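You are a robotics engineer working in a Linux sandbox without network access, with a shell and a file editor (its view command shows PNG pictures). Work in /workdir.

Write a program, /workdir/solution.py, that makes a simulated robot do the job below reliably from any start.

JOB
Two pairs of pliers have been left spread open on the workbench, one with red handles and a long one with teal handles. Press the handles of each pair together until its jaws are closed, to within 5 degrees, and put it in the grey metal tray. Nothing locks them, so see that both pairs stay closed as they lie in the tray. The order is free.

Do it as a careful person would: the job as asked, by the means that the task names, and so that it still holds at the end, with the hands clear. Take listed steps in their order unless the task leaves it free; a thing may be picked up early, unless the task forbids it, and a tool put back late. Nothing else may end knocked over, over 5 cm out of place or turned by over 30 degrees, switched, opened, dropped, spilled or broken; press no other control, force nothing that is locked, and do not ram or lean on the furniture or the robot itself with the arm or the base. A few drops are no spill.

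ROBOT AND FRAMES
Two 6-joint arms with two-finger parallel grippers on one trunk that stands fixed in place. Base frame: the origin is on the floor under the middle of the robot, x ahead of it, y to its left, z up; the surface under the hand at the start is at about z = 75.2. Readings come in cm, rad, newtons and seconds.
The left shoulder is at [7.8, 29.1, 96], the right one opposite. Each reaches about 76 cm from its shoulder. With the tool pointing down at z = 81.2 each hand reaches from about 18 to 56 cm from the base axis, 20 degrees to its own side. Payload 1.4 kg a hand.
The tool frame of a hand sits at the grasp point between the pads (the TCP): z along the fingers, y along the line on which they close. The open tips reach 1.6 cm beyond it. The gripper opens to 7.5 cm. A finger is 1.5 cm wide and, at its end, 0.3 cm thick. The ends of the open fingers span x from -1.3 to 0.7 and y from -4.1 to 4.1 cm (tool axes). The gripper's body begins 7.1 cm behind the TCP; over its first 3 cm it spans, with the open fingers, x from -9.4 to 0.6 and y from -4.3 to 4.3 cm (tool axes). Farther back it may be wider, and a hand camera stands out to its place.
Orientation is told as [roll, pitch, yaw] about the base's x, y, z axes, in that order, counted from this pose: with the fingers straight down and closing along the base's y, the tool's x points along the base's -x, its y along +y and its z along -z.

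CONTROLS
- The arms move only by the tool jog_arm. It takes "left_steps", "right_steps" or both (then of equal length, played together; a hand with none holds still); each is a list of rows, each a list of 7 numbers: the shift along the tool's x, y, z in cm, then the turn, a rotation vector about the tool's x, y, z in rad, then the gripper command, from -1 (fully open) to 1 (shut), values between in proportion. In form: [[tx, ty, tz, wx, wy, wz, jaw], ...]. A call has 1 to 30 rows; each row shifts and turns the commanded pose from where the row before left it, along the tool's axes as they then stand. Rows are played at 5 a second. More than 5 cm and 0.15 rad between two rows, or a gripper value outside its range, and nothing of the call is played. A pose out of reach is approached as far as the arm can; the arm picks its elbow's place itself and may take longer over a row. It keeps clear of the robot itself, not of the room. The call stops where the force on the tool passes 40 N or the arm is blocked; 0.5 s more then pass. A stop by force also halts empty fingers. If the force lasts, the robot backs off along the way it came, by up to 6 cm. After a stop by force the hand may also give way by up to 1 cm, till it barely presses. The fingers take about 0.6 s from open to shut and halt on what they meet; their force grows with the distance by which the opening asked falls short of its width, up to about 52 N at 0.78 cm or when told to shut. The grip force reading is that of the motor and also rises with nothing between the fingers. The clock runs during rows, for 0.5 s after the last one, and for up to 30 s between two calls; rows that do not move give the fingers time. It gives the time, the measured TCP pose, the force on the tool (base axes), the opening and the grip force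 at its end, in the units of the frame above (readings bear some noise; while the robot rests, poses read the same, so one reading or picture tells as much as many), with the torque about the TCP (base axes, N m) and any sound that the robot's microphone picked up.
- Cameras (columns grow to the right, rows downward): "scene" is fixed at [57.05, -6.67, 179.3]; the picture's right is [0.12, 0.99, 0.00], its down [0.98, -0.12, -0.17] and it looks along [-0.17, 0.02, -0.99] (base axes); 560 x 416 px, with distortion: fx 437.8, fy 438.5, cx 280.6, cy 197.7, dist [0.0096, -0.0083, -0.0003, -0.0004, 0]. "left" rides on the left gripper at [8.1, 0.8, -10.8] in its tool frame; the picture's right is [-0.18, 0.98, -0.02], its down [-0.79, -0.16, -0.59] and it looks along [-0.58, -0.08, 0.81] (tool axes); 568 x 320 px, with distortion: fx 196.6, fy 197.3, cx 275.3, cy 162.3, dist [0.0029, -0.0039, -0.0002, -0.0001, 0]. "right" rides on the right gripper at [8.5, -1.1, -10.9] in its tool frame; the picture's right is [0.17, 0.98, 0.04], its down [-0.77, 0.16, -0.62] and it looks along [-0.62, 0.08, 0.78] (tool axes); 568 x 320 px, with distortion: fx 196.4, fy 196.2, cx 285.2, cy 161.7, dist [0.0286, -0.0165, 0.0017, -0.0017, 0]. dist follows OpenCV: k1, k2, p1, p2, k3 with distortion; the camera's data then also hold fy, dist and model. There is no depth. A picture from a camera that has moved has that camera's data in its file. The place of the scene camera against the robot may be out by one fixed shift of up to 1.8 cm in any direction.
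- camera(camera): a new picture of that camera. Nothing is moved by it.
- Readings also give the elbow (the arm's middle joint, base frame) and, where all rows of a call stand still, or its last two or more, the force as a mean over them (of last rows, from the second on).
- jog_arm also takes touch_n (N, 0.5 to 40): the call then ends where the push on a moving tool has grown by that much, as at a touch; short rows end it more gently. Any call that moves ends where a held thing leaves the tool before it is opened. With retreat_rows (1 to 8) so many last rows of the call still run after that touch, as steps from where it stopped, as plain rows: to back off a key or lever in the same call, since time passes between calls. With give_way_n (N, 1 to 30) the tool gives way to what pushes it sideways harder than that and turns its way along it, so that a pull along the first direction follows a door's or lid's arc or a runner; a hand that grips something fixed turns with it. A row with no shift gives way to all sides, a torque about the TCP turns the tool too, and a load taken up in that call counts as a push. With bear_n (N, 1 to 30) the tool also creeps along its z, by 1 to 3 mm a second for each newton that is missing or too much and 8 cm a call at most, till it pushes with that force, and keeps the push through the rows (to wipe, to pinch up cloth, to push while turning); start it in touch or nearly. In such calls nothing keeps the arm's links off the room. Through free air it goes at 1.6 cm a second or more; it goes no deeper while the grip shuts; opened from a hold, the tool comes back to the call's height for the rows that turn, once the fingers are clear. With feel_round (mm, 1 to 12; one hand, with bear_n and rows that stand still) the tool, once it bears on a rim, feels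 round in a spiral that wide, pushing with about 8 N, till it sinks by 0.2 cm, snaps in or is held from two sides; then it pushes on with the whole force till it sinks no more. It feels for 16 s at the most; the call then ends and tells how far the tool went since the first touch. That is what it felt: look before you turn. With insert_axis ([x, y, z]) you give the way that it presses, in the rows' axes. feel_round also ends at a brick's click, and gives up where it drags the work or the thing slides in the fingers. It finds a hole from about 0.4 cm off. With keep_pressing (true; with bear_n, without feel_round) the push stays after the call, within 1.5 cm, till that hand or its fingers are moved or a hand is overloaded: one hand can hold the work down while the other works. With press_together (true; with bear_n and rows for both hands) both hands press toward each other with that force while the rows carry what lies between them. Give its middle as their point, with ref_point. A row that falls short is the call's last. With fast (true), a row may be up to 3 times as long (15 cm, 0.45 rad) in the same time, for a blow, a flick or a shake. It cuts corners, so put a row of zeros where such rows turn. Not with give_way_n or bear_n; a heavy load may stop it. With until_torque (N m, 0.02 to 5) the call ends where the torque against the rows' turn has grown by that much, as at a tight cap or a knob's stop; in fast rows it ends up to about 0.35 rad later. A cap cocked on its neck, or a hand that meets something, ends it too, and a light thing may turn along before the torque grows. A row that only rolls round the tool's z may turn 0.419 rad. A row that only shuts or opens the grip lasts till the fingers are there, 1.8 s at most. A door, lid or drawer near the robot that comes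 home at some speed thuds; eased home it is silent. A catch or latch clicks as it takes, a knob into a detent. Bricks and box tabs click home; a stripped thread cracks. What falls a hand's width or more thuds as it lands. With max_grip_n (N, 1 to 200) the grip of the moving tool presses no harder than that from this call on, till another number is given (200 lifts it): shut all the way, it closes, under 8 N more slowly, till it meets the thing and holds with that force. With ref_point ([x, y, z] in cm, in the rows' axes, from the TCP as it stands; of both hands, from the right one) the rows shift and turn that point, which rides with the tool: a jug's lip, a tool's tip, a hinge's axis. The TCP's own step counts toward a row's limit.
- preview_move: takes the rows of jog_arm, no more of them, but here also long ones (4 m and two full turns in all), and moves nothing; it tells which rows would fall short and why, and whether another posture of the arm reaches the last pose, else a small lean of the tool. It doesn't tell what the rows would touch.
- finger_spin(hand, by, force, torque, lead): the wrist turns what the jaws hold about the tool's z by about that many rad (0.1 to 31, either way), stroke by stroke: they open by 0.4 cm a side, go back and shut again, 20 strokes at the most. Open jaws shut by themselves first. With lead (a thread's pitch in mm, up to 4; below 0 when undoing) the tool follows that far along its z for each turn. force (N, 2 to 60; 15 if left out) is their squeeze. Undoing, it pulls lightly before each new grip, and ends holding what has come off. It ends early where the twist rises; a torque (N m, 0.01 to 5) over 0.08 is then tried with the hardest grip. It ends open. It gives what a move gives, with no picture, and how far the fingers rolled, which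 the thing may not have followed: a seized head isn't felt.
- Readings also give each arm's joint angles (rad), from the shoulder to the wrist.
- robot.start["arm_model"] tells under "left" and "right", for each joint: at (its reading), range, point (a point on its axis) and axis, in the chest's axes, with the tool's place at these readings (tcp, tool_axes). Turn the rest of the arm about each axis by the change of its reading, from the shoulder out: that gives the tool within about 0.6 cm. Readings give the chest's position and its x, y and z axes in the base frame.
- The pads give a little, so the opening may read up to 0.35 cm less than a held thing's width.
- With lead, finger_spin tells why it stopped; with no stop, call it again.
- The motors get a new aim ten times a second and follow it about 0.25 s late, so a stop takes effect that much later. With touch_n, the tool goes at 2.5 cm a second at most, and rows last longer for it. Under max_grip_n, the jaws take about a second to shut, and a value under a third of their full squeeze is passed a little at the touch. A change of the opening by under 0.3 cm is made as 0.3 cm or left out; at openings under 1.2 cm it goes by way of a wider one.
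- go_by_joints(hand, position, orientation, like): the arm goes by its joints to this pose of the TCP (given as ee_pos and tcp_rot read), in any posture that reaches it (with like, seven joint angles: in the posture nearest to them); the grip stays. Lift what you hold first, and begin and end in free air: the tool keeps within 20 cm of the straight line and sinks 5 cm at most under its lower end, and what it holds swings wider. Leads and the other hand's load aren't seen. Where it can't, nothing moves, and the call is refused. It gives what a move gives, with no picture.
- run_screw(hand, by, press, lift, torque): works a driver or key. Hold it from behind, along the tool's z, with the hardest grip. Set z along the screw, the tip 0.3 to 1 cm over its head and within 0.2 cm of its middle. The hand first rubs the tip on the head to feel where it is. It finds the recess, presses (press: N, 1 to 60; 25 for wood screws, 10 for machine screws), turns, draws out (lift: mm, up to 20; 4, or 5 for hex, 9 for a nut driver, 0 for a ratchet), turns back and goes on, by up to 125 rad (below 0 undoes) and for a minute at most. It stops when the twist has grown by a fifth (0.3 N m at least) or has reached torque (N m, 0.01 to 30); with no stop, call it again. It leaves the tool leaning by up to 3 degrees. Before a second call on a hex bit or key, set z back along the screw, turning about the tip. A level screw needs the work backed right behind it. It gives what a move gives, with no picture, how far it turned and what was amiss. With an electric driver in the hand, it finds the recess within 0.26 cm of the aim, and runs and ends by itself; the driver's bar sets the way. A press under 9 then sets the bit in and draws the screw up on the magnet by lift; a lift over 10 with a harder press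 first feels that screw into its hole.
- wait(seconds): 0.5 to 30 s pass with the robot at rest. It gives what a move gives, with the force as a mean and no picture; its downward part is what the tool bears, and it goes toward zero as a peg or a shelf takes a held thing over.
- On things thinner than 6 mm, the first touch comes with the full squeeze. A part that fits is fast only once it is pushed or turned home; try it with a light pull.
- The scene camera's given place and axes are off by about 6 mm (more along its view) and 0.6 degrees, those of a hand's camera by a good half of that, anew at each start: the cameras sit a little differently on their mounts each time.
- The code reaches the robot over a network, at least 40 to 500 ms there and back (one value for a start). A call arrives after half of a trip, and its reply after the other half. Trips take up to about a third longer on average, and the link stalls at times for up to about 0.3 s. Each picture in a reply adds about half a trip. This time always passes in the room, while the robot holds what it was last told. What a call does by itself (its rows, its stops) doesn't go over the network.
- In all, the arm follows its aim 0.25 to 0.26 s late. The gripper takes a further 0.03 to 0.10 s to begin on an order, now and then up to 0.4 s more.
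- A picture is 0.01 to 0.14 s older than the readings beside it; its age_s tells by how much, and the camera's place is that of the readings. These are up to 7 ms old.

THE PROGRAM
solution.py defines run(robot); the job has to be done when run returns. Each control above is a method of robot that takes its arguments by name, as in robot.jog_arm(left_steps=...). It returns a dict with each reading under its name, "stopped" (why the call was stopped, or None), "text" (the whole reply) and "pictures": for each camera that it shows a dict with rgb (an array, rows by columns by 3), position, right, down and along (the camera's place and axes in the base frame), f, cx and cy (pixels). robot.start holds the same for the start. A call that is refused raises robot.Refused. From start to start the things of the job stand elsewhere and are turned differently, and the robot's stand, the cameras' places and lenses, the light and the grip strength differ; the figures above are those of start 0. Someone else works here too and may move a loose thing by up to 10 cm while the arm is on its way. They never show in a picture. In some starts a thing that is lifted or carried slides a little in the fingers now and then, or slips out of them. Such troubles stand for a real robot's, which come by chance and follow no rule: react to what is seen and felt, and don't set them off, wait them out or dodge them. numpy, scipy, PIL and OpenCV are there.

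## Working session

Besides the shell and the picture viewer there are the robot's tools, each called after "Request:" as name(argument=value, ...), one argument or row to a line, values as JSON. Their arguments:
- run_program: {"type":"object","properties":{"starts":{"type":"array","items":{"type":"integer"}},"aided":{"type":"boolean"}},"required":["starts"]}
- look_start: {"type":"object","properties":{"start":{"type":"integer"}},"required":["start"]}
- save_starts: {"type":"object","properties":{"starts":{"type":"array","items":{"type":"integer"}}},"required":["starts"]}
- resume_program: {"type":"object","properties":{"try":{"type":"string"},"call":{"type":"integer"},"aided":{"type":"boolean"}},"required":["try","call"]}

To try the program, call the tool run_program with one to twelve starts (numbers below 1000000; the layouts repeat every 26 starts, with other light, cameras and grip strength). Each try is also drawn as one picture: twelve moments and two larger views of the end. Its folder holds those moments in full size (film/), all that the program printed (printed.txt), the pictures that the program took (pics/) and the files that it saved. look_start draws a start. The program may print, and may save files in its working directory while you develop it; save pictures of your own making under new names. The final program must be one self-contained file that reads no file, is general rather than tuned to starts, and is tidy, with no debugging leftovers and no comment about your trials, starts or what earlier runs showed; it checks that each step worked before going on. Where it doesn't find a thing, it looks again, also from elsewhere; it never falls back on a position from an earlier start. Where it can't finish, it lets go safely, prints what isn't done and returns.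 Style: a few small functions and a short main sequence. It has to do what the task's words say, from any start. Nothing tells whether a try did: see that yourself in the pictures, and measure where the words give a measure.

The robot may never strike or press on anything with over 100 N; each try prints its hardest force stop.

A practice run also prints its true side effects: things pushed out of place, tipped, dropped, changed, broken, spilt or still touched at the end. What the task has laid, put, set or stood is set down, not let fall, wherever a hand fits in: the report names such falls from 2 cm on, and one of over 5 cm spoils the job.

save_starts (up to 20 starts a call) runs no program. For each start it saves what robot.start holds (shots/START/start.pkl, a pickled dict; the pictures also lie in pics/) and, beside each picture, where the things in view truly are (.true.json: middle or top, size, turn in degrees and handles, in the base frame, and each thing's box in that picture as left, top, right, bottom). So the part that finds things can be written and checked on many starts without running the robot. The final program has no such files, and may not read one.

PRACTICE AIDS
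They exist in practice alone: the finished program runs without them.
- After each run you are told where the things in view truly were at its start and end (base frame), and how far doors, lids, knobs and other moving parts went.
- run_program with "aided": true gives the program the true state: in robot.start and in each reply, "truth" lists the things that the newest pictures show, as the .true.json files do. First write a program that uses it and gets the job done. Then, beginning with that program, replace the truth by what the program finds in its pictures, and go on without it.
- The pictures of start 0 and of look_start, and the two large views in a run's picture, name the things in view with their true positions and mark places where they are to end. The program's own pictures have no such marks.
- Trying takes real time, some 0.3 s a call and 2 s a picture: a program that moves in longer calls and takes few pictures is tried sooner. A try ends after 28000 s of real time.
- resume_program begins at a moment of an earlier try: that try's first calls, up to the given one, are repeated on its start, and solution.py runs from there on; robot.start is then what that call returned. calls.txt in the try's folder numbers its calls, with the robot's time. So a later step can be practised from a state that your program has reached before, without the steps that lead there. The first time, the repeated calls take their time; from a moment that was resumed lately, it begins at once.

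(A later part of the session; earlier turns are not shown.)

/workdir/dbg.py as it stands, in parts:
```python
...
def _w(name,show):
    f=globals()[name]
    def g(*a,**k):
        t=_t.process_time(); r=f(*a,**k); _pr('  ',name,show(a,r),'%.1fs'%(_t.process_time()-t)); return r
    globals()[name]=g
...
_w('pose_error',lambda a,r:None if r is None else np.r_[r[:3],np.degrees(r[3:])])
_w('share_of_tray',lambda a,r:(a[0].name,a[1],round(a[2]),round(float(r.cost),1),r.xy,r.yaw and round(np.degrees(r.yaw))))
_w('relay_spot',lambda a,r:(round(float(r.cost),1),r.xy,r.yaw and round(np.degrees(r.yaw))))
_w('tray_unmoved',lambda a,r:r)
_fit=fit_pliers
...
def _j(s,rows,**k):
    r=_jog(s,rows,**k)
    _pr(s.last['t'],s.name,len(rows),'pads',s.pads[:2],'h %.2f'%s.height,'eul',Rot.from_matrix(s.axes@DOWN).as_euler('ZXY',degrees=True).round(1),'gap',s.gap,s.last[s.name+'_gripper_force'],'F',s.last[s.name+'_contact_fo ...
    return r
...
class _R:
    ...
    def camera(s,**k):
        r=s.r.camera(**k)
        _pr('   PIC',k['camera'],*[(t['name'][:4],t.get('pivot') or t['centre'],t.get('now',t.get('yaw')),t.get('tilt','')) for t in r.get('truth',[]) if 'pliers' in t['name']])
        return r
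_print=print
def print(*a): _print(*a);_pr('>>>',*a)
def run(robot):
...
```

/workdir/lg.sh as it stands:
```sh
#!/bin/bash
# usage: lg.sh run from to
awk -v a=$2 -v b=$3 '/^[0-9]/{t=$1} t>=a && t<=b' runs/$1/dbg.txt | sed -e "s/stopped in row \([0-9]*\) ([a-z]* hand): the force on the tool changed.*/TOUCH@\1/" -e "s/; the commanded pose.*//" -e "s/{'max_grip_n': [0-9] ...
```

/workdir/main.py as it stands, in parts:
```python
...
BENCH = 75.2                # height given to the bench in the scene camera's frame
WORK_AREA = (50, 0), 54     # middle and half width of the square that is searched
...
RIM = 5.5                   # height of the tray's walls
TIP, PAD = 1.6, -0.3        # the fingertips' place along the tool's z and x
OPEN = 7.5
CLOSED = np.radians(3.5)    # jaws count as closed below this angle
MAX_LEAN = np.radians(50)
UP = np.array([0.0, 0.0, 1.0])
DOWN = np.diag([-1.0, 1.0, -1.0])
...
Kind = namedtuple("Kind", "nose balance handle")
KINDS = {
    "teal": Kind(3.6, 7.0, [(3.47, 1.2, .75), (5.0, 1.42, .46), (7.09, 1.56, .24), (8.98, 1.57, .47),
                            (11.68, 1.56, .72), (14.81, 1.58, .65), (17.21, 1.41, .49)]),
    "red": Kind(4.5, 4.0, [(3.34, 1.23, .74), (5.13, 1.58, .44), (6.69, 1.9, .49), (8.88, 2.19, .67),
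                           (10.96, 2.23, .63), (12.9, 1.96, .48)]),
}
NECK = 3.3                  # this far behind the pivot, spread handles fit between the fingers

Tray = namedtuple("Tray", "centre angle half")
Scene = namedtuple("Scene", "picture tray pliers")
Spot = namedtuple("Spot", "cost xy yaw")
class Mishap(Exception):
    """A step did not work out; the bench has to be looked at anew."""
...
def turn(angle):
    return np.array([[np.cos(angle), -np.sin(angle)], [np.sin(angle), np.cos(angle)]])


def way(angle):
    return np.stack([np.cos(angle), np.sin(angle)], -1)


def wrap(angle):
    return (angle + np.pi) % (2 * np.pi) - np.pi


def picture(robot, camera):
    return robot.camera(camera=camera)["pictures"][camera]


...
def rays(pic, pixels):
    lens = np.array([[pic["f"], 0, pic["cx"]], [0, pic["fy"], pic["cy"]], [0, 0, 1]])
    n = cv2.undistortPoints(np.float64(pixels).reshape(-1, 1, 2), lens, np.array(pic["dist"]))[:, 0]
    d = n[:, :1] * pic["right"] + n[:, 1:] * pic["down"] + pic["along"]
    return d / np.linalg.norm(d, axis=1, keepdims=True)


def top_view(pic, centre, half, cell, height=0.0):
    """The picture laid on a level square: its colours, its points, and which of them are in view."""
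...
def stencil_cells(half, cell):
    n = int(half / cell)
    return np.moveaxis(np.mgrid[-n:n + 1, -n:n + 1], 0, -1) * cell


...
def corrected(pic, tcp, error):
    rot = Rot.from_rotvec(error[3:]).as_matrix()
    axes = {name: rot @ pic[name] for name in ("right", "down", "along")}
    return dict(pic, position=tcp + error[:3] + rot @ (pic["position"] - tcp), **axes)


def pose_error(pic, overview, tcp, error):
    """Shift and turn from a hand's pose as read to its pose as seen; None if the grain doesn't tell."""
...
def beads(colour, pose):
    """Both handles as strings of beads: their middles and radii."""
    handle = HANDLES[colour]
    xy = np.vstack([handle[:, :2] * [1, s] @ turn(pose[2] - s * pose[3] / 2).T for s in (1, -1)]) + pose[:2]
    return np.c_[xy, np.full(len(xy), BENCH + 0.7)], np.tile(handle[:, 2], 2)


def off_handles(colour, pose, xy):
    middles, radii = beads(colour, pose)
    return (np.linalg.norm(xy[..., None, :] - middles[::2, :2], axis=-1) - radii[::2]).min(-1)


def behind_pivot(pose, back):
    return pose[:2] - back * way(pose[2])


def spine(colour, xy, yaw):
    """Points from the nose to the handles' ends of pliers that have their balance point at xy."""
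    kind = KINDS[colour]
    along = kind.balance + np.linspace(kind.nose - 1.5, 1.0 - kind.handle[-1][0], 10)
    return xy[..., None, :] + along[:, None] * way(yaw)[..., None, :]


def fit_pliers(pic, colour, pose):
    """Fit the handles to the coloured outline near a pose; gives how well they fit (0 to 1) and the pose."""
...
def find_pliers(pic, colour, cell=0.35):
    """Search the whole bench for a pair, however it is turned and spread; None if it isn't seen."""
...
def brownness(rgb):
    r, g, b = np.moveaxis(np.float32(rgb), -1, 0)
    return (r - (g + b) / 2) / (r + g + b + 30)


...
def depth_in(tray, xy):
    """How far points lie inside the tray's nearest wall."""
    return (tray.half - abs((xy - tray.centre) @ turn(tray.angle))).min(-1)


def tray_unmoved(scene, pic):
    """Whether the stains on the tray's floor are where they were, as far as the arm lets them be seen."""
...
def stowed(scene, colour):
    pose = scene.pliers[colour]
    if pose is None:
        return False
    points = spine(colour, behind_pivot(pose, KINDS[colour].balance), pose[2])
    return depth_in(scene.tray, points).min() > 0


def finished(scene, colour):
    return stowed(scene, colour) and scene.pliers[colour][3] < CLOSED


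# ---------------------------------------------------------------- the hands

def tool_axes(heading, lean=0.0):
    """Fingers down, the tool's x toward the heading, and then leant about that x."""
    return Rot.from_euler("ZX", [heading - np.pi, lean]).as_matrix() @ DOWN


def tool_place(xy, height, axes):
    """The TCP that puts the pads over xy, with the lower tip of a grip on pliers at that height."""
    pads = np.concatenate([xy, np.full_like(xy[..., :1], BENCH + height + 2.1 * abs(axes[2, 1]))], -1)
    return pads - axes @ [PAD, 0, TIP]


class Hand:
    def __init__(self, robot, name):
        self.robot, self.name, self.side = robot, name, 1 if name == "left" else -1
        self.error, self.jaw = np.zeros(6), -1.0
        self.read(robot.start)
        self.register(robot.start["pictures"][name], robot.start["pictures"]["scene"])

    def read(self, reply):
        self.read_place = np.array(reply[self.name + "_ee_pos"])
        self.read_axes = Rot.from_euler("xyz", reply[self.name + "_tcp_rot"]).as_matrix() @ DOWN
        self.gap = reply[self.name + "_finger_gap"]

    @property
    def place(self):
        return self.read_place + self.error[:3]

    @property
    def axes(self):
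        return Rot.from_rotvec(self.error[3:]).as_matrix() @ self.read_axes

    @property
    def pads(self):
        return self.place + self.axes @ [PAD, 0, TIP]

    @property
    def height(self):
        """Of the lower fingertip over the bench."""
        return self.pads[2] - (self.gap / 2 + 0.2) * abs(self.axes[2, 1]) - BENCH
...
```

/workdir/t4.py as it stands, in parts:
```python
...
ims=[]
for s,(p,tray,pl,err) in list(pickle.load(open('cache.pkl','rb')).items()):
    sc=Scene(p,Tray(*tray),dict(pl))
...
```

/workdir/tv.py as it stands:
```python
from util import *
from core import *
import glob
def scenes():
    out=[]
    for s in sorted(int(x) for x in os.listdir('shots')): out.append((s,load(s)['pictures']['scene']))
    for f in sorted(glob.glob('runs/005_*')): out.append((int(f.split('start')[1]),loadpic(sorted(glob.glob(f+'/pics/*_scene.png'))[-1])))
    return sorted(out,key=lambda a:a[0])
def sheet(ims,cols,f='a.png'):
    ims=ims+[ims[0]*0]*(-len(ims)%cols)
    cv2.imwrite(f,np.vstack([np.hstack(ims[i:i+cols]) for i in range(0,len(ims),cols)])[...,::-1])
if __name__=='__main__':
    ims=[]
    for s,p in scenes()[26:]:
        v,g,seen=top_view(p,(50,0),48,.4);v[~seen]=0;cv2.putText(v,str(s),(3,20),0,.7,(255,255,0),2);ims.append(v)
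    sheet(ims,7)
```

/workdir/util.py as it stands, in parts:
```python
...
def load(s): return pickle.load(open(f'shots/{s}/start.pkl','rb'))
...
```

View /workdir/a.png

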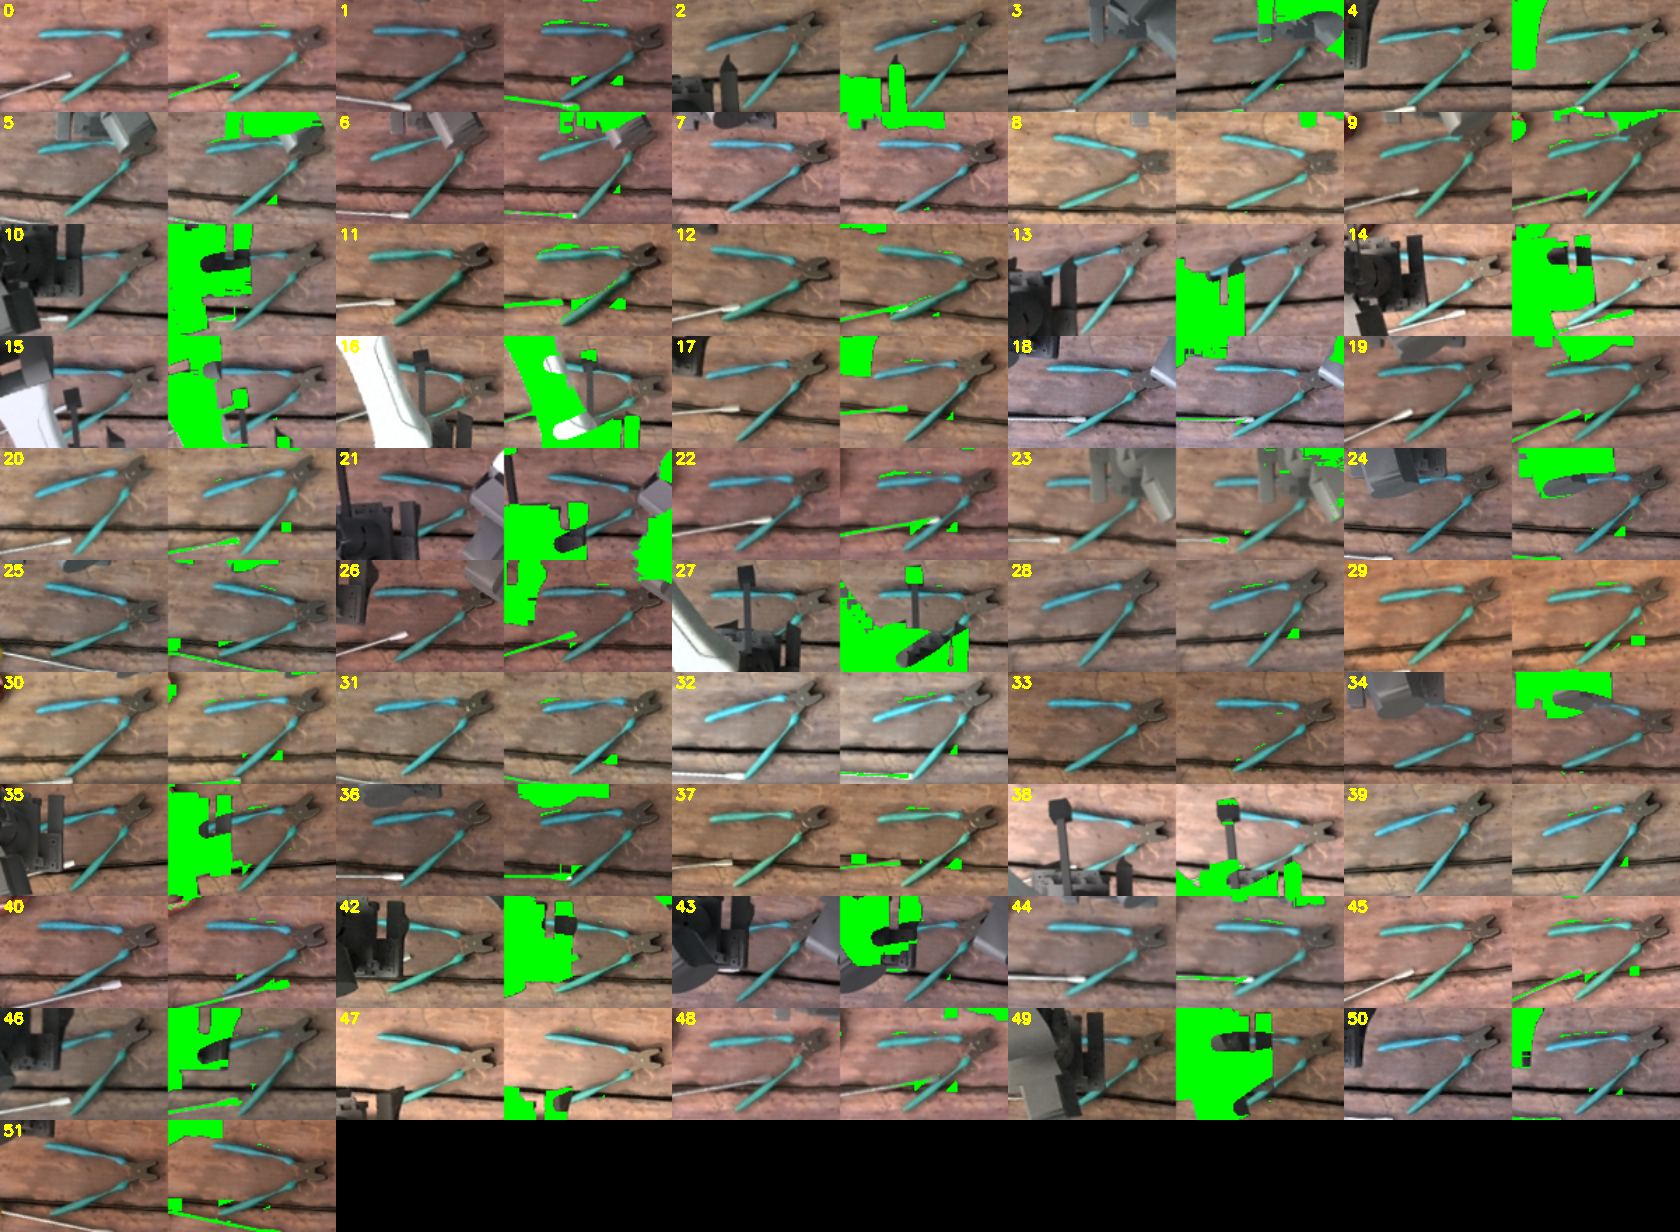

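```bash
cd /workdir && grep -B8 -A4 "in the way" runs/008_start18/dbg.txt | cut -c1-150 | sed -e "s/[,']//g" -e "s/  */ /g"; grep share_of runs/008_start10/dbg.txt | head -8 | cut -c1-120; cp main.py main_v1.py; python3 - <<'E'
s=open('main.py').read()
a=s.index('# ---------------------------------------------------------------- the hands')
s=s[:a]+'''# ---------------------------------------------------------------- the hands

def tool_pose(xy, height, heading, lean=0.0, gap=4.0):
    """TCP and axes for pads over xy and the lower tip at a height, the tool's x toward the heading and leant about it."""
    axes = Rot.from_euler("ZX", [heading - np.pi, lean]).as_matrix() @ DOWN
    z = BENCH + height + (gap / 2 + 0.2) * abs(axes[2, 1])
    return np.concatenate([xy, np.full_like(xy[..., :1], z)], -1) - axes @ PADS, axes


class Hand:
    def __init__(self, robot, name):
        self.robot, self.name, self.side = robot, name, 1 if name == "left" else -1
        self.root = np.array([6.0, 30.0 * self.side, 96.0])
        self.error, self.jaw = np.zeros(6), -1.0
        self.read(robot.start)
        self.register(robot.start["pictures"][name], robot.start["pictures"]["scene"])

    def read(self, reply):
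        self.read_place = np.array(reply[self.name + "_ee_pos"])
        self.read_axes = Rot.from_euler("xyz", reply[self.name + "_tcp_rot"]).as_matrix() @ DOWN
        self.gap = reply[self.name + "_finger_gap"]
        self.push = reply[self.name + "_contact_force"][2]

    def register(self, pic, overview):
        """Set the hand's place right by a picture from it; gives the picture with its camera's true place."""
        error = pose_error(pic, overview, self.read_place, self.error)
        if error is not None:
            self.error = error
        return corrected(pic, self.read_place, self.error)

    def look(self, overview):
        return self.register(picture(self.robot, self.name), overview)

    @property
    def place(self):
        return self.read_place + self.error[:3]

    @property
    def axes(self):
        return Rot.from_rotvec(self.error[3:]).as_matrix() @ self.read_axes

    @property
    def xy(self):
        return (self.place + self.axes @ PADS)[:2]

    @property
    def height(self):
        """Of the lower fingertip over the bench."""
        return (self.place + self.axes @ PADS)[2] - (self.gap / 2 + 0.2) * abs(self.axes[2, 1]) - BENCH

    @property
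    def heading(self):
        return np.arctan2(self.axes[1, 0], self.axes[0, 0])

    @property
    def holding(self):
        return self.jaw == 1 and self.gap > 1

    def as_read(self, place, axes):
        return place - self.error[:3], Rot.from_rotvec(-self.error[3:]).as_matrix() @ axes

    def posture(self, place, axes):
        """For poses as read: the arm's length left over, the wrist's roll, and the level way out along the arm."""
        wrist = place - axes @ [4.39, 0, 16.65] - self.root
        distance = np.hypot(wrist[..., 0], wrist[..., 1])
        out = wrist * [1, 1, 0] / distance[..., None]
        pitch = np.arctan2(out @ axes[:, 2], -axes[2, 2])
        stretch = np.hypot(distance - 2 - 7.39 * np.sin(pitch), wrist[..., 2] + 7.39 * np.cos(pitch))
        roll = np.arccos(np.clip(-np.cos(pitch) * (out @ axes[:, 0]) - np.sin(pitch) * axes[2, 0], -1, 1))
        return ARM - stretch, roll, out

    def reaches(self, place, axes, spare):
        slack, roll, _ = self.posture(*self.as_read(place, axes))
        return (slack > spare) & (slack < 37) & (roll < 2.15 - 0.3 * min(spare, 1))

    def least_lean(self, xy, height, heading, spare):
        """The smallest lean of the fingers that reaches xy at a height; infinite where none does."""
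        least = np.full(xy.shape[:-1], np.inf)
        for lean in sorted(np.linspace(-MAX_LEAN, MAX_LEAN, 51), key=abs, reverse=True):
            least = np.where(self.reaches(*tool_pose(xy, height, heading, lean), spare), lean, least)
        return least

    def pose_at(self, xy, height, heading):
        lean = float(self.least_lean(xy, height, heading, spare=0.2))
        if np.isinf(lean):
            raise Mishap(f"a place is out of the {self.name} hand's reach")
        return tool_pose(xy, height, heading, lean, self.gap)

    def jog(self, rows, **options):
        for first in range(0, len(rows), 30):
            steps = [[*map(float, row), self.jaw] for row in rows[first:first + 30]]
            reply = self.robot.jog_arm(**{self.name + "_steps": steps}, **options)
            self.read(reply)
            if reply["stopped"]:
                raise Mishap(reply["stopped"])

    def rows_to(self, place, axes, pace):
        """A straight path, drawn in where the arm is too short; the wrist rolls through the middle of its range."""
        places, ends = zip((self.read_place, self.read_axes), self.as_read(place, axes))
        angles = Rot.from_matrix(np.array(ends) @ DOWN).as_euler("ZXY")
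        bearings = np.array([np.arctan2(y, x) for x, y, _ in places - self.root])
        angles[:, 0] = bearings + wrap(angles[:, 0] - bearings)
        length, swing = np.linalg.norm(places[1] - places[0]), abs(angles[1] - angles[0]).sum()
        n = int(max(length / pace, swing / min(0.14, 0.05 * pace))) + 2
        places, frames = np.linspace(*places, n), Rot.from_euler("ZXY", np.linspace(*angles, n)).as_matrix() @ DOWN
        for k in range(1, n):
            slack, _, out = self.posture(places[k], frames[k])
            places[k] += min(slack, 0) * out
        return [np.r_[a.T @ shift, Rot.from_matrix(a.T @ b).as_rotvec()]
                for shift, a, b in zip(np.diff(places, axis=0), frames, frames[1:])]

    def move(self, place, axes, pace=3.0, within=3.0):
        """Go to a pose, and make up for what the soft joints leave undone."""
        for _ in range(4):
            self.jog(self.rows_to(place, axes, pace))
            if np.linalg.norm(place - self.place) < within:
                return
        if np.linalg.norm(place - self.place) > within + 1:
            raise Mishap(f"the {self.name} hand did not get to its place")

    def hover(self, xy, height, heading, **options):
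        self.move(*self.pose_at(xy, height, heading), **options)

    def touch_down(self, xy, heading):
        """Sink till the hand bears lightly on something; its soft joints keep the push small."""
        step = min(self.height + 0.9, 3.5)
        while True:
            aim = self.height - step
            self.jog(self.rows_to(*self.pose_at(xy, aim, heading), pace=0.6))
            if self.push > 4:
                return
            step = 0.8

    def fingers(self, gap, force=200):
        self.jaw = float(1 - 2 * min(gap, OPEN) / OPEN)
        self.jog(np.zeros((3, 6)), max_grip_n=force)

    def let_go(self):
        """Ease the fingers off what they hold, and draw them back along their own length."""
        width = self.gap
        for wider in (0.4, 1.3):
            self.fingers(width + wider)
        self.move(self.place - 5 * self.axes[:, 2], self.axes, pace=0.8)

    def park(self):
        """Go up and aside, out of the scene camera's view; what is still held is set down first."""
        aside = np.array([18.0, 50.0 * self.side, 100.0])
        if self.holding:
            self.touch_down(self.xy, self.heading)
            self.let_go()
        if self.height < 11:
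            self.move(self.place - (13 - self.height) * self.axes[:, 2], self.axes)
        if np.linalg.norm(aside - self.place) > 5:
            self.jaw = -1.0
            self.move(aside, DOWN, pace=4, within=4)


# ---------------------------------------------------------------- choosing hands and places

def clutter(scene, colour, cell):
    """Points of the bench, and which of them bear something other than this pair; cracks don't count."""
    pose, (view, grid, seen) = scene.pliers[colour], top_view(scene.picture, *WORK_AREA, cell, 0.7)
    xy = grid[..., :2]
    own = (off_handles(colour, pose, xy) < 0.9) | (np.linalg.norm((xy - pose[:2]) @ turn(pose[2]) / [6, 3.5], axis=-1) < 1)
    near = view[seen & (np.linalg.norm(xy - pose[:2], axis=-1) < 20)]
    view[own] = wood = np.median(near[brownness(near) > np.percentile(brownness(near), 30)], axis=0)
    view = cv2.morphologyEx(view, cv2.MORPH_CLOSE, np.ones((int(1.5 / cell) | 1,) * 2))
    unlike = np.log((view + 20.0) / (wood + 20))
    odd = (np.ptp(unlike, axis=-1) > 0.22) | (unlike.mean(-1) > 0.35) | (unlike.mean(-1) < -0.55)
    return xy, odd & ~own | ~seen


def clearing_shift(hands, colour, scene, cell=0.25):
    """How to tow a pair away from the tray's wall, into reach, or off a thing between its handles; else None."""
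    pose, tray = scene.pliers[colour], scene.tray
    middle = behind_pivot(pose, KINDS[colour].balance)
    if stowed(scene, colour):
        return None
    if depth_in(tray, middle) > 0:
        return 6 * unit(tray.centre - middle)
    if depth_in(tray, middle) > -5 or depth_in(tray, spine(colour, middle, pose[2])).max() > -1:
        return 7 * unit(middle - tray.centre)
    if not grips(hands, colour, pose):
        return -7 * unit(middle)
    xy, odd = clutter(scene, colour, cell)
    along, across = ((xy[odd] - pose[:2]) @ turn(pose[2])).T
    back = np.arange(11)[:, None] - along
    swept = ((back > -KINDS[colour].nose - 1) & (back < KINDS[colour].handle[-1][0] + 0.5)
             & (abs(across) < 2.5 + np.maximum(back, 0) * np.tan(pose[3] / 2)))
    caught = swept.sum(1) * cell ** 2
    if pose[3] < SPREAD or caught[0] < caught.min() + 0.5:
        return None
    return (np.argmax(caught < caught.min() + 0.2) + 1.5) * way(pose[2])


def grips(hands, colour, pose):
    """The hands that reach a pair with level fingers, each with its twist: its heading less the pair's yaw."""
    xy = np.array([behind_pivot(pose, back) for back in (NECK, KINDS[colour].balance)])
    return [(hand, twist) for hand in hands for twist in TWISTS
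            if hand.reaches(*tool_pose(xy, 2, pose[2] + twist), spare=1).all()]


def tray_spots(hand, twist, colour, tray):
    """Every way for a hand to lay a pair in the tray, as rows of (cost, x, y, yaw); lean and tight room cost."""
    xy, spots = tray.centre + stencil_cells(13, 1.0).reshape(-1, 2) @ turn(tray.angle).T, []
    for yaw in tray.angle + np.radians(np.arange(0, 360, 10)):
        lean = hand.least_lean(xy, 0, yaw + twist, spare=0.6)
        room = depth_in(tray, spine(colour, xy, yaw)).min(-1) - 2.5
        slope = np.tan(np.clip(lean, -MAX_LEAN, MAX_LEAN))[:, None]
        for x, y in ((-6, -3.5), (-6, 3.5), (1, -3.5), (1, 3.5)):       # the fingers' corners at the rim's height
            corner = xy + x * way(yaw + twist) + (y + (RIM + 0.5) * slope) * way(yaw + twist + np.pi / 2)
            room = np.minimum(room, depth_in(tray, corner))
        cost = np.degrees(lean) ** 2 / 25 + 6 * np.maximum(2.2 - room, 0) ** 2 - 0.1 * room
        spots.append(np.c_[cost, xy, np.full(len(xy), yaw)][(room > 0.6) & (abs(lean) < MAX_LEAN - 0.1)])
    spots = np.vstack(spots)
    return spots[spots[:, 0].argsort()]


def rival_spots(hands, colour, scene):
    """Where the other pair lies in the tray, or could be laid later: costs and spines."""
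    other = next(c for c in KINDS if c != colour)
    if stowed(scene, other):
        pose = scene.pliers[other]
        return [(0, spine(other, behind_pivot(pose, KINDS[other].balance), pose[2]))]
    spots = np.vstack([tray_spots(hand, twist, other, scene.tray)[:80] for hand in hands for twist in TWISTS])
    return [(1.5 * spot[0], spine(other, spot[1:3], spot[3])) for spot in spots]


def share_of_tray(hand, twist, colour, rivals, scene):
    """The best spot in the tray that leaves room for the other pair; turning the pair costs a little."""
    spots, best = tray_spots(hand, twist, colour, scene.tray), Spot(np.inf, None, None)
    spots[:, 0] += 8 * abs(wrap(spots[:, 3] - scene.pliers[colour][2]))
    spines = spine(colour, spots[:, 1:3], spots[:, 3]).reshape(-1, 2)
    for rival_cost, rival in rivals if len(spots) else []:
        apart = cdist(spines, rival).reshape(len(spots), -1).min(1)
        cost = np.where(apart > 5, rival_cost + spots[:, 0] + 6 * np.maximum(7.2 - apart, 0) ** 2, np.inf)
        if cost.min() < best.cost:
            best = Spot(cost.min(), spots[cost.argmin(), 1:3], spots[cost.argmin(), 3])
    return best


def relay_spot(giver, taker, colour, scene, cell=0.5):
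    """A stretch of bare bench where one hand, with its twist, can lay a pair down for the other."""
    pose, (xy, odd), best = scene.pliers[colour], clutter(scene, colour, cell), Spot(np.inf, None, None)
    taken = np.float32(odd | (depth_in(scene.tray, xy) > -4))
    for yaw in np.radians(np.arange(0, 360, 10)):
        footprint = (abs(stencil_cells(14, cell) @ turn(yaw)) < [12.5, 5.5]).all(-1)
        cost = 1000 * cv2.filter2D(taken, -1, footprint / footprint.sum()) + 8 * abs(wrap(yaw - pose[2]))
        cost += 0.3 * np.linalg.norm(xy - pose[:2], axis=-1)
        for hand, twist in giver, taker:
            cost[~hand.reaches(*tool_pose(xy, 7, yaw + twist), spare=3)] = np.inf
        if cost.min() < best.cost:
            best = Spot(cost.min(), xy.reshape(-1, 2)[cost.argmin()], yaw)
    return best


def plan(hands, colour, scene):
    """The hand and twist that take a pair, and where to: the tray, or the bench if the other hand does better."""
    rivals = rival_spots(hands, colour, scene)
    shares = {(hand, twist): share_of_tray(hand, twist, colour, rivals, scene) for hand in hands for twist in TWISTS}
    options = [(np.inf, None, None)]
    for grip in grips(hands, colour, scene.pliers[colour]):
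        options.append((shares[grip].cost, grip, shares[grip]))
        for taker, share in shares.items():
            if share.cost + 15 < shares[grip].cost:
                relay = relay_spot(grip, taker, colour, scene)
                options.append((share.cost + 15 + relay.cost, grip, relay))
    _, grip, spot = min(options, key=lambda option: option[0])
    if grip is None:
        raise Mishap(f"neither hand can bring the {colour} pliers to the tray")
    return *grip, spot


# ---------------------------------------------------------------- the steps

def search_by_hand(hands, overview, find):
    """Look for a thing from above with the hands' cameras."""
    for hand in hands:
        for x in (30.0, 45.0):
            hand.move(np.array([x, 14.0 * hand.side, 98.0]), DOWN)
            found = find(hand.look(overview))
            if found is not None:
                break
        hand.park()
        if found is not None:
            return found
    return None


def survey(robot, hands):
    """Clear the view, and find the tray and both pairs."""
    for hand in hands:
        hand.park()
    overview = picture(robot, "scene")

    def locate(find):
        found = find(overview)
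        return search_by_hand(hands, overview, find) if found is None else found

    tray = locate(find_tray)
    if tray is None:
        raise Mishap("the tray is not to be seen")
    return Scene(overview, tray, {c: locate(lambda pic: find_pliers(pic, c)) for c in KINDS})


def sight(hand, colour, pose, scene):
    """The pliers' pose from close by."""
    quality, seen = fit_pliers(hand.look(scene.picture), colour, pose)
    if quality < 0.35 or np.linalg.norm(seen[:2] - pose[:2]) > 2.5:
        raise Mishap(f"the {colour} pliers are no longer where they were")
    return seen


def stand_fingers(hand, twist, colour, pose, back, gap, scene):
    """Bring the fingertips down on the bench at a place along a pair, looking on the way; gives the pair's pose."""
    for height, pace, within in ((8, 4, 3), (2.8, 1.5, 1.5))[int(hand.height < 8):]:
        hand.hover(behind_pivot(pose, back), height, pose[2] + twist, pace=pace, within=within)
        pose = sight(hand, colour, pose, scene)
    if gap < OPEN:
        hand.fingers(gap, force=10)
    hand.hover(behind_pivot(pose, back), 2.2, pose[2] + twist, pace=1, within=0.3)
    hand.touch_down(behind_pivot(pose, back), pose[2] + twist)
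    return pose


def tow(hands, colour, shift, scene):
    """Put shut fingers between the handles, and draw the pair along the bench by its joint."""
    pose, back = scene.pliers[colour], KINDS[colour].balance + 1
    ends = np.array([behind_pivot(pose, back), behind_pivot(pose, CROTCH) + shift])
    hand, twist = min(((hand, twist) for hand in hands for twist in TWISTS),
                      key=lambda grip: abs(grip[0].least_lean(ends, 2, pose[2] + grip[1], spare=1)).max())
    pose = stand_fingers(hand, twist, colour, pose, back, 0, scene)
    hand.hover(behind_pivot(pose, CROTCH) + shift, hand.height + 0.4, pose[2] + twist, pace=0.6)
    hand.hover(hand.xy - 2 * unit(shift), hand.height + 1, hand.heading, pace=0.8)
    hand.move(hand.place - 4 * hand.axes[:, 2], hand.axes, pace=1)


def close_pliers(hand, twist, colour, scene):
    """Press a pair's handles together, and end up holding it at its balance point."""
    pose, balance = scene.pliers[colour], KINDS[colour].balance
    for _ in range(4):
        pose = stand_fingers(hand, twist, colour, pose, NECK if pose[3] > SPREAD else balance, OPEN, scene)
        if hand.height > 0.9:
            raise Mishap(f"the fingers did not get down beside the {colour} handles")
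        hand.fingers(0, force=18)
        ahead = (pose[:2] - hand.xy) @ way(pose[2])
        pose = sight(hand, colour, np.r_[hand.xy + ahead * way(pose[2]), pose[2], 0], scene)
        off_balance = abs((behind_pivot(pose, balance) - hand.xy) @ way(pose[2]))
        if pose[3] < CLOSED and off_balance < 0.8 and 3.2 < hand.gap < 4.5:
            hand.fingers(0)
            return
        hand.fingers(OPEN)
        hand.move(hand.place + 4 * UP, hand.axes, pace=1.5)
    raise Mishap(f"the {colour} pliers did not close")


def carry(hand, xy, heading, scene):
    """Lift the held pair and take it over a spot, above the rim if the tray is near."""
    height = RIM + 3 if depth_in(scene.tray, np.array([hand.xy, xy])).max() > -12 else 4.5
    hand.hover(hand.xy, height, hand.heading, pace=1.5, within=1)
    hand.hover(xy, height, heading, pace=2.5, within=1)
    hand.look(scene.picture)
    hand.hover(xy, height - 1.5, heading, pace=1.5, within=0.7)
    if not hand.holding:
        raise Mishap("the pliers slipped from the fingers")


def set_down(hand, xy, heading):
    hand.hover(xy, 2.5, heading, pace=1.2, within=0.7)
    hand.touch_down(xy, heading)
    if hand.height > 1.3:
        raise Mishap("something is in the way below the pliers")
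    hand.let_go()


def deliver(hand, twist, spot, scene):
    """Lay the held pair on its spot; if that can't be done, put it back where it lay."""
    origin = hand.xy, hand.heading
    try:
        carry(hand, spot.xy, spot.yaw + twist, scene)
        if not tray_unmoved(scene, picture(hand.robot, "scene")):
            raise Mishap("the tray has been moved")
        set_down(hand, spot.xy, spot.yaw + twist)
    finally:
        if hand.holding:
            carry(hand, *origin, scene)
            set_down(hand, *origin)


def close_and_move(hands, colour, scene):
    hand, twist, spot = plan(hands, colour, scene)
    close_pliers(hand, twist, colour, scene)
    if stowed(scene, colour):
        hand.let_go()
    else:
        deliver(hand, twist, spot, scene)


def run(robot):
    hands = Hand(robot, "right"), Hand(robot, "left")
    undone, towed = list(KINDS), False
    for rounds_left in range(14, -1, -1):
        try:
            scene = survey(robot, hands)
            undone = [colour for colour in KINDS if not finished(scene, colour)]
            in_view = [colour for colour in undone if scene.pliers[colour] is not None]
            if not undone or not rounds_left:
                break
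            if not in_view:
                raise Mishap("the pliers are not to be seen")
            colour = in_view[0 if rounds_left > 8 else rounds_left % len(in_view)]
            shift = None if towed else clearing_shift(hands, colour, scene)
            towed = False
            if shift is None:
                close_and_move(hands, colour, scene)
            else:
                tow(hands, colour, shift, scene)
                towed = True
        except (Mishap, robot.Refused) as trouble:
            print(f"Looking again: {trouble}.")
    for colour in undone:
        print(f"Not done: the {colour} pliers do not lie closed in the tray.")
    if not undone:
        print("Both pairs of pliers lie closed in the tray.")
'''
s=s.replace('''        step = min(self.height + 0.9, 3.5)
        while True:
            aim = self.height - step
            self.jog(self.rows_to(*self.pose_at(xy, aim, heading), pace=0.6))
            if self.push > 4:
                return
            step = 0.8
''','''        for _ in range(6):
            step = np.clip(self.height + 0.8, 0.6, 3.5)
            self.jog(self.rows_to(*self.pose_at(xy, self.height - step, heading), pace=0.6))
            if self.push > 4:
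                break
''')
s=s.replace('''TIP, PAD = 1.6, -0.3        # the fingertips' place along the tool's z and x
''','''PADS = np.array([-0.3, 0, 1.6])     # the point between the fingertips, in the tool's axes
ARM = 50.8                  # upper arm and forearm, stretched nearly straight
''')
s=s.replace('''MAX_LEAN =''','''SPREAD = np.radians(12)     # and as spread above this one
TWISTS = np.pi, 0.0         # a hand takes a pair with its camera toward the handles or toward the jaws
MAX_LEAN =''')
s=s.replace('''spread handles fit between the fingers
''','''spread handles fit between the fingers
CROTCH = 2.3                # this far behind it, shut fingers between the handles meet the joint
''')
s=s.replace('''def wrap(''','''def unit(vector):
    return vector / np.linalg.norm(vector, axis=-1, keepdims=True)


def wrap(''')
s=s.replace('''    d = n[:, :1] * pic["right"] + n[:, 1:] * pic["down"] + pic["along"]
    return d / np.linalg.norm(d, axis=1, keepdims=True)''','''    return unit(n[:, :1] * pic["right"] + n[:, 1:] * pic["down"] + pic["along"])''')
a=s.index('    "teal": Kind(');b=s.index('    "red": Kind(');c=s.index('}\nNECK')
s=s[:a]+s[b:c]+s[a:b]+s[c:]
open('main.py','w').write(s)
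d=open('dbg.py').read()
a=d.index("_w('share_of_tray'");b=d.index("_w('tray_unmoved'")
d=d[:a]+"_w('plan',lambda a,r:(a[1],r[0].name,round(r[1]),round(float(r[2].cost),1),r[2].xy,round(np.degrees(r[2].yaw))))\n_w('clearing_shift',lambda a,r:r)\n"+d[b:]
d=d.replace("if 'pliers' in t['name']]","if 'pliers' in t['name'] or 'screwd' in t['name']]")
d=d.replace("def print(*a): _print(*a);","def print(*a): _print(a[0][:90]);")
open('dbg.py','w').write(d)
E
cat > t1.py <<'E'
from tv import sheet
from util import truth,load
from main import *
import time,pickle,sys
np.set_printoptions(precision=0,suppress=True,linewidth=200)
class R: pass
Hand.register=lambda *a:0
ims=[]
for s,(p,tray,pl,err) in list(pickle.load(open('cache.pkl','rb')).items())[:26]:
    t0=time.time()
    r=R();r.start=load(s);hands=Hand(r,'right'),Hand(r,'left')
    for h in hands: h.error=err[h.name]
    sc=Scene(p,Tray(*tray),dict(pl))
    v,g,_=top_view(p,(48,0),36,.25)
    px=lambda xy:tuple(int(a) for a in ((xy-g[0,0,:2])/.25)[::-1])
    o=[s]
    for c in KINDS:
      sh=clearing_shift(hands,c,sc)
      if sh is not None: o+=['tow',sh];cv2.arrowedLine(v,px(pl[c][:2]),px(pl[c][:2]+sh),(255,255,0),2)
      for _ in range(3):
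        h,tw,sp=plan(hands,c,sc);tk=depth_in(sc.tray,sp.xy)<0
        ln=round(np.degrees(float(min(h.least_lean(sp.xy,0,sp.yaw+tw,.2),9))))
        o+=[c,h.name[0],round(tw),'relay',round(sp.cost),'|'] if tk else [c,h.name[0],round(tw),'cost',round(sp.cost),'lean',ln,round(np.degrees(sp.yaw)),'|']
        sc.pliers[c]=np.r_[sp.xy+KINDS[c].balance*way(sp.yaw),sp.yaw,0]
        col=(255,0,0) if c=='red' else (0,255,255)
        for m,rr in zip(*beads(c,sc.pliers[c])): cv2.circle(v,px(m[:2]),1,col if not tk else (255,255,255),-1)
        cv2.line(v,px(behind_pivot(sc.pliers[c],3)),px(behind_pivot(sc.pliers[c],-KINDS[c].nose+1)),(0,0,0),7)
        if not tk: break
    print(*o,round(time.time()-t0),flush=True)
    cv2.putText(v,str(s),(23,20),0,.7,(255,255,0),2);ims.append(v[:,20:-28])
sheet(ims,7)
E
time python3 t1.py
```

```text
 relay_spot (12.5 array([34.5 8.5]) 120) 0.3s
92.2 left 3 pads [40.2 13.94] h 0.51 eul [-68.2 -1.5 1.8] gap 3.92 53.5 F [0.7 -0.4 -5.9] 
93.3 left 2 pads [41.1 13.35] h 3.02 eul [-68.3 -0.5 0.2] gap 3.92 53.7 F [-0.4 0.1 -7.3] 
94.9 left 5 pads [34.73 8.4 ] h 2.73 eul [-59.8 -0.1 -0.3] gap 3.92 53.4 F [5.7 -3.7 -5.5] 
97.8 left 9 pads [35.05 7.99] h 1.37 eul [-59.8 0.5 -2. ] gap 0.0 44.1 F [0.5 0.6 0.0] {touch_n: 8} stopped in row 9 (left hand): the held thi
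99.4 left 6 pads [34.92 8.14] h 1.33 eul [-59.9 0.2 -1.2] gap 0.0 43.8 F [-3.0 1.5 1.1] {touch_n: 8} stopped in row 5 (left hand): the force o
101.1 left 6 pads [34.86 8.17] h 1.31 eul [-59.8 -0. -0.1] gap 0.0 44.0 F [-4.3 4.1 0.7] {touch_n: 8} stopped in row 6 (left hand): the force 
102.8 left 6 pads [34.76 8.31] h 1.34 eul [-60. -0.2 0.4] gap 0.0 43.8 F [-0.3 0.3 0.4] {touch_n: 8} stopped in row 6 (left hand): the force 
>>> Looking again: something is in the way below the pliers.
104.2 left 4 pads [34.9 8.16] h 12.11 eul [-60.1 -0.3 1.1] gap 0.0 43.7 F [0.4 -0.4 -2.4] 
107.0 left 11 pads [18.3 49.91] h 23.05 eul [ 0. 0. -1.] gap 7.47 0.1 F [-2.4 -5.2 -2.8] 
 PIC scene (comb [33.5 13.5 75.0] 0.1 ) (comb [35.2 9.1 75.0] 120.0 0) (long [69.0 -20.6 75.3] 0.3 ) (long [70.0 -13.5
 find_tray (array([ 69.64 -11.4 ]) np.float64(-3.5) array([12.9 16.05])) 1.2s
   share_of_tray ('right', 'teal', 3, 64.8, array([ 68.91, -23.04]), 266) 0.7s
   share_of_tray ('left', 'teal', 3, inf, None, None) 0.7s
   share_of_tray ('right', 'teal', 0, 65.0, array([ 70.05, -21.12]), 86) 0.7s
   share_of_tray ('left', 'teal', 3, inf, None, None) 0.7s
   share_of_tray ('right', 'teal', 0, 58.9, array([ 68.06, -20.98]), 286) 0.7s
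   share_of_tray ('left', 'red', 0, inf, None, None) 0.2s
   share_of_tray ('right', 'red', 3, 35.2, array([ 62.63, -25.51]), 286) 0.2s
   share_of_tray ('right', 'red', 3, 35.2, array([ 62.63, -25.51]), 286) 0.2s
0 red l 0 relay 5 | red r 0 cost 39 lean 26 88 | tow [-2.  6.] teal r 0 cost 8 lean 10 88 | 10
1 red l 0 relay 8 | red r 0 cost 21 lean 18 90 | tow [-1.  2.] teal r 0 cost 6 lean 4 90 | 11
2 red r 3 cost 17 lean -20 107 | tow [-3.  5.] teal r 0 cost 3 lean 2 107 | 6
3 red l 0 cost 45 lean 28 84 | teal l 0 cost 24 lean 16 94 | 7
4 red r 0 cost 20 lean 18 92 | tow [-1.  2.] teal r 0 cost 5 lean 2 92 | 6
5 red l 0 relay 7 | red r 3 cost 51 lean -28 104 | teal r 0 cost 16 lean 10 94 | 10
6 red l 0 relay 15 | red r 0 cost 35 lean 22 92 | tow [-1.  2.] teal r 0 cost 9 lean 6 92 | 9
7 red l 3 cost 54 lean -32 86 | teal r 0 cost 10 lean 10 96 | 6
8 red l 0 relay 11 | red r 0 cost 61 lean 26 90 | teal r 3 relay 1 | teal r 3 cost 47 lean 12 270 | 10
9 red l 0 relay 5 | red r 0 cost 15 lean 16 92 | tow [-3.  5.] teal r 0 cost 5 lean 0 92 | 11
10 red l 0 relay 5 | red r 0 cost 84 lean 36 86 | tow [-5. 10.] teal r 0 cost 23 lean 20 86 | 8
11 red l 0 relay 5 | red l 0 relay 5 | red r 3 cost 25 lean -22 102 | tow [-2.  4.] teal r 0 cost 7 lean 0 92 | 14
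12 red l 0 relay 7 | red l 0 relay 1 | red r 3 cost 4 lean -10 132 | tow [-1.  4.] teal r 3 cost 5 lean 0 132 | 16
13 red l 0 relay 4 | red r 0 cost 46 lean 26 98 | tow [-4.  6.] teal r 0 cost 14 lean 10 98 | 10
14 red l 0 relay 7 | red r 3 cost 51 lean -30 112 | tow [-2.  9.] teal r 0 cost 11 lean 10 102 | 9
15 tow [-6. 10.] red l 0 relay 3 | red r 3 cost 13 lean -16 125 | tow [-2.  8.] teal r 3 cost 4 lean -4 125 | 11
16 red l 0 relay 3 | red r 3 cost 13 lean -16 127 | tow [-1.  7.] teal r 3 cost 5 lean -4 117 | 11
17 red l 0 relay 5 | red r 3 cost 17 lean -18 124 | tow [-2.  5.] teal r 3 cost 4 lean -6 124 | 11
18 red l 0 relay 71 | red r 0 cost 76 lean 30 86 | teal r 0 cost 21 lean 14 86 | 9
19 red r 0 cost 94 lean 36 93 | tow [-2.  4.] teal r 0 cost 28 lean 20 93 | 5
20 red l 0 relay 5 | red r 3 cost 48 lean -30 115 | tow [-1.  2.] teal r 0 cost 13 lean 8 95 | 11
21 tow [-1.  9.] red l 0 relay 25 | red r 3 cost 15 lean -14 135 | tow [-0.  3.] teal r 3 cost 6 lean -4 125 | 10
22 red l 0 relay 6 | red r 0 cost 52 lean 28 90 | tow [-3.  8.] teal r 0 cost 14 lean 12 90 | 11
23 red l 0 relay 5 | red r 3 cost 7 lean -12 134 | teal r 3 cost 4 lean -2 134 | 11
24 red l 0 relay 4 | red r 3 cost 51 lean -30 92 | tow [-1.  2.] teal r 0 cost 12 lean 12 92 | 9
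25 red l 0 relay 6 | red r 0 cost 39 lean 24 90 | teal r 3 relay 1 | teal r 3 cost 33 lean 10 270 | 12
real	4m14.788s
user	3m58.552s
sys	0m15.278s
```

View /workdir/a.png

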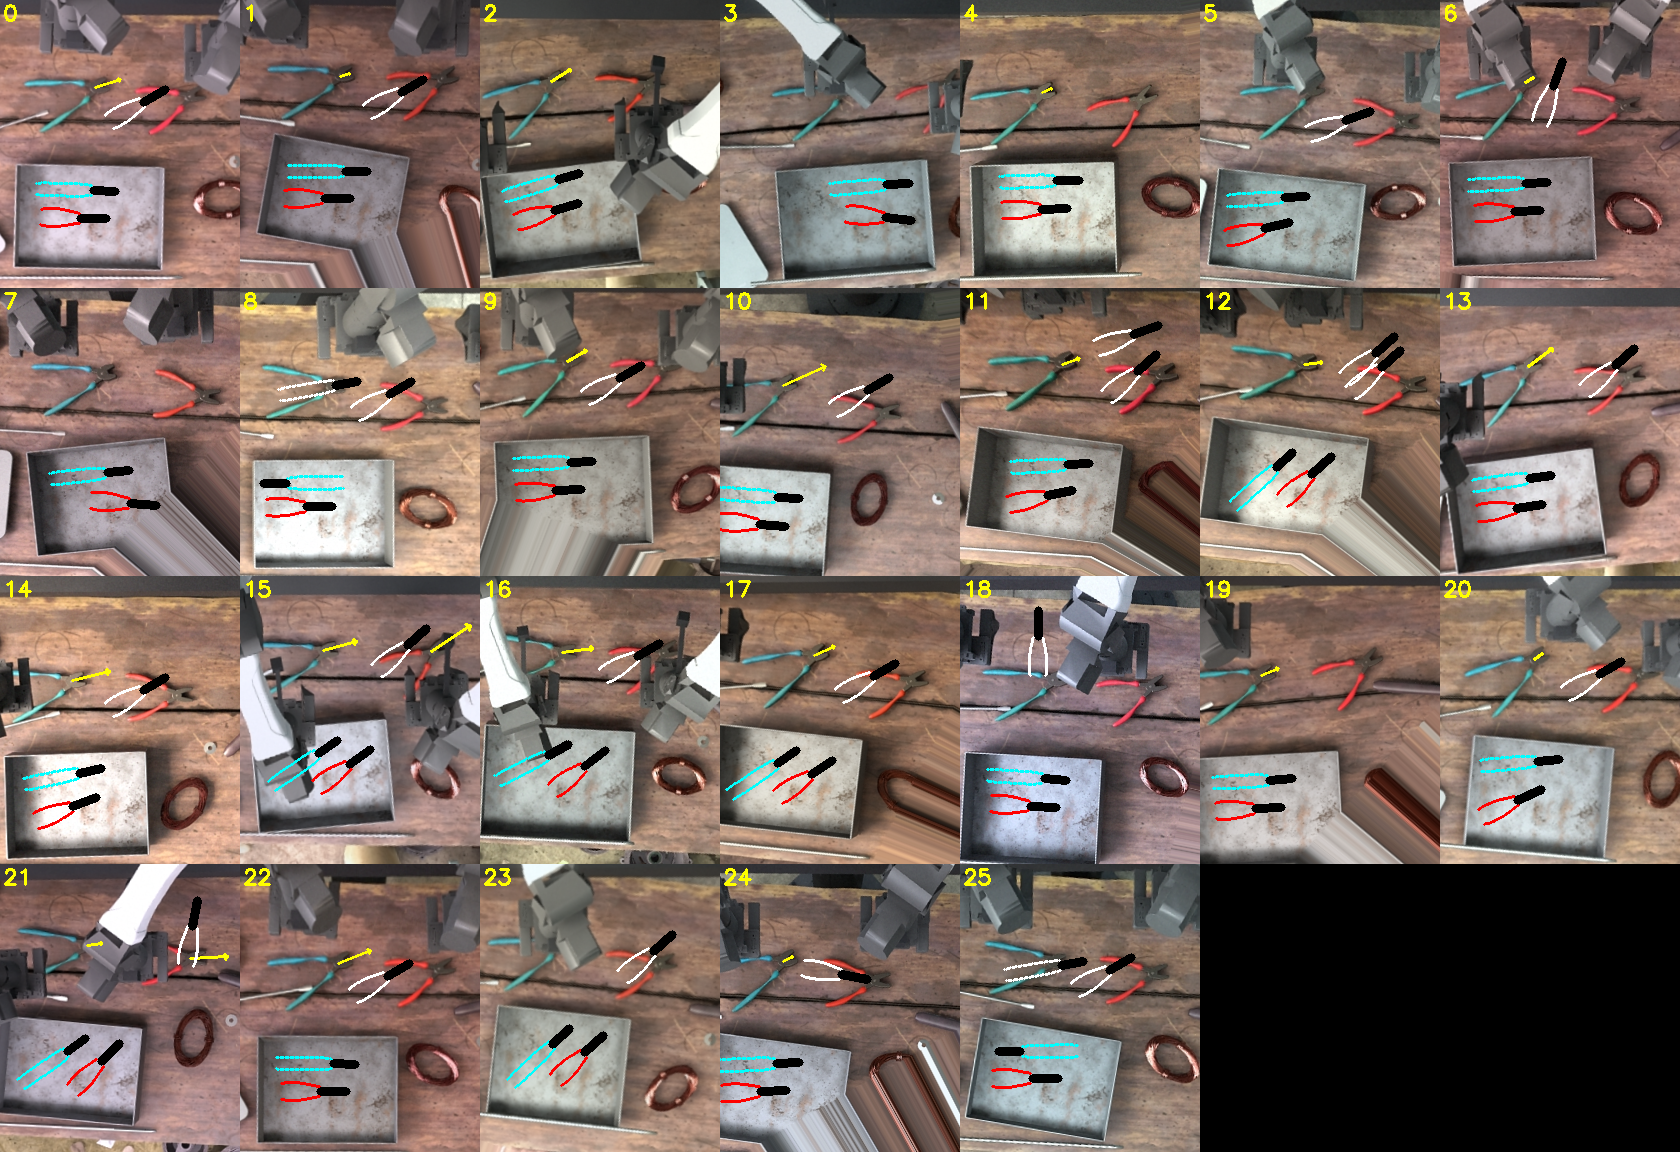

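```bash
cd /workdir && ./lg.sh 008_start18 80 93 | cut -c1-140; sed -i 's/0.3 \* min(spare, 1))/0.3 * min(spare, 1.4))/' main.py && sed -i 's/s.pads\[:2\]/s.xy/' dbg.py && cat main.py dbg.py > solution.py
```

```text
81.3 left 4 pads [41.44 13.47] h 3.13 eul [-68.2 0.4 -0.3] gap 7.5 0.0 F [2.5 -1.9 1.0] 
 PIC left (comb [38.9 17.4 75.0] 32.0 ) (comb [38.6 12.7 75.0] 96.0 0) (long [69.0 -20.6 75.3] 0.3 ) (long [70.0 -13.5 75.3] -95.0 0)
 pose_error [ 0.96 -0.74 0.72 2.35 0.83 -3.53]
 fit red 0.7 [ 39.75 16.53 111.97 32.53]
82.9 left 2 pads [40.97 13.55] h 2.25 eul [-68.3 0.1 0.1] gap 7.5 0.2 F [1.1 0.0 1.2] 
85.1 left 8 pads [41.11 13.47] h -0.33 eul [-68.2 0.2 -0. ] gap 7.49 0.0 F [-2.9 1.7 5.6] T 
88.9 left 3 pads [41.08 13.43] h -0.33 eul [-68. 0. 0.] gap 3.98 14.7 F [0.3 -0.5 5.7] 
 PIC left (comb [38.8 18.0 75.0] -0.0 ) (comb [40.0 13.4 75.0] 115.0 0) (long [69.0 -20.6 75.3] 0.3 ) (long [70.0 -13.5 75.3] -95.0 0)
 pose_error [ 1. -0.73 0.84 2.31 0.89 -3.63]
 fit red 0.64 [ 39.69 16.91 115.16 0.41]
90.7 left 3 pads [41.12 13.44] h -0.21 eul [-68.3 -0.1 0. ] gap 3.92 53.1 F [0.4 -0.8 5.9] 
 relay_spot (12.5 array([34.5 8.5]) 120)
92.2 left 3 pads [40.2 13.94] h 0.51 eul [-68.2 -1.5 1.8] gap 3.92 53.5 F [0.7 -0.4 -5.9] 
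```

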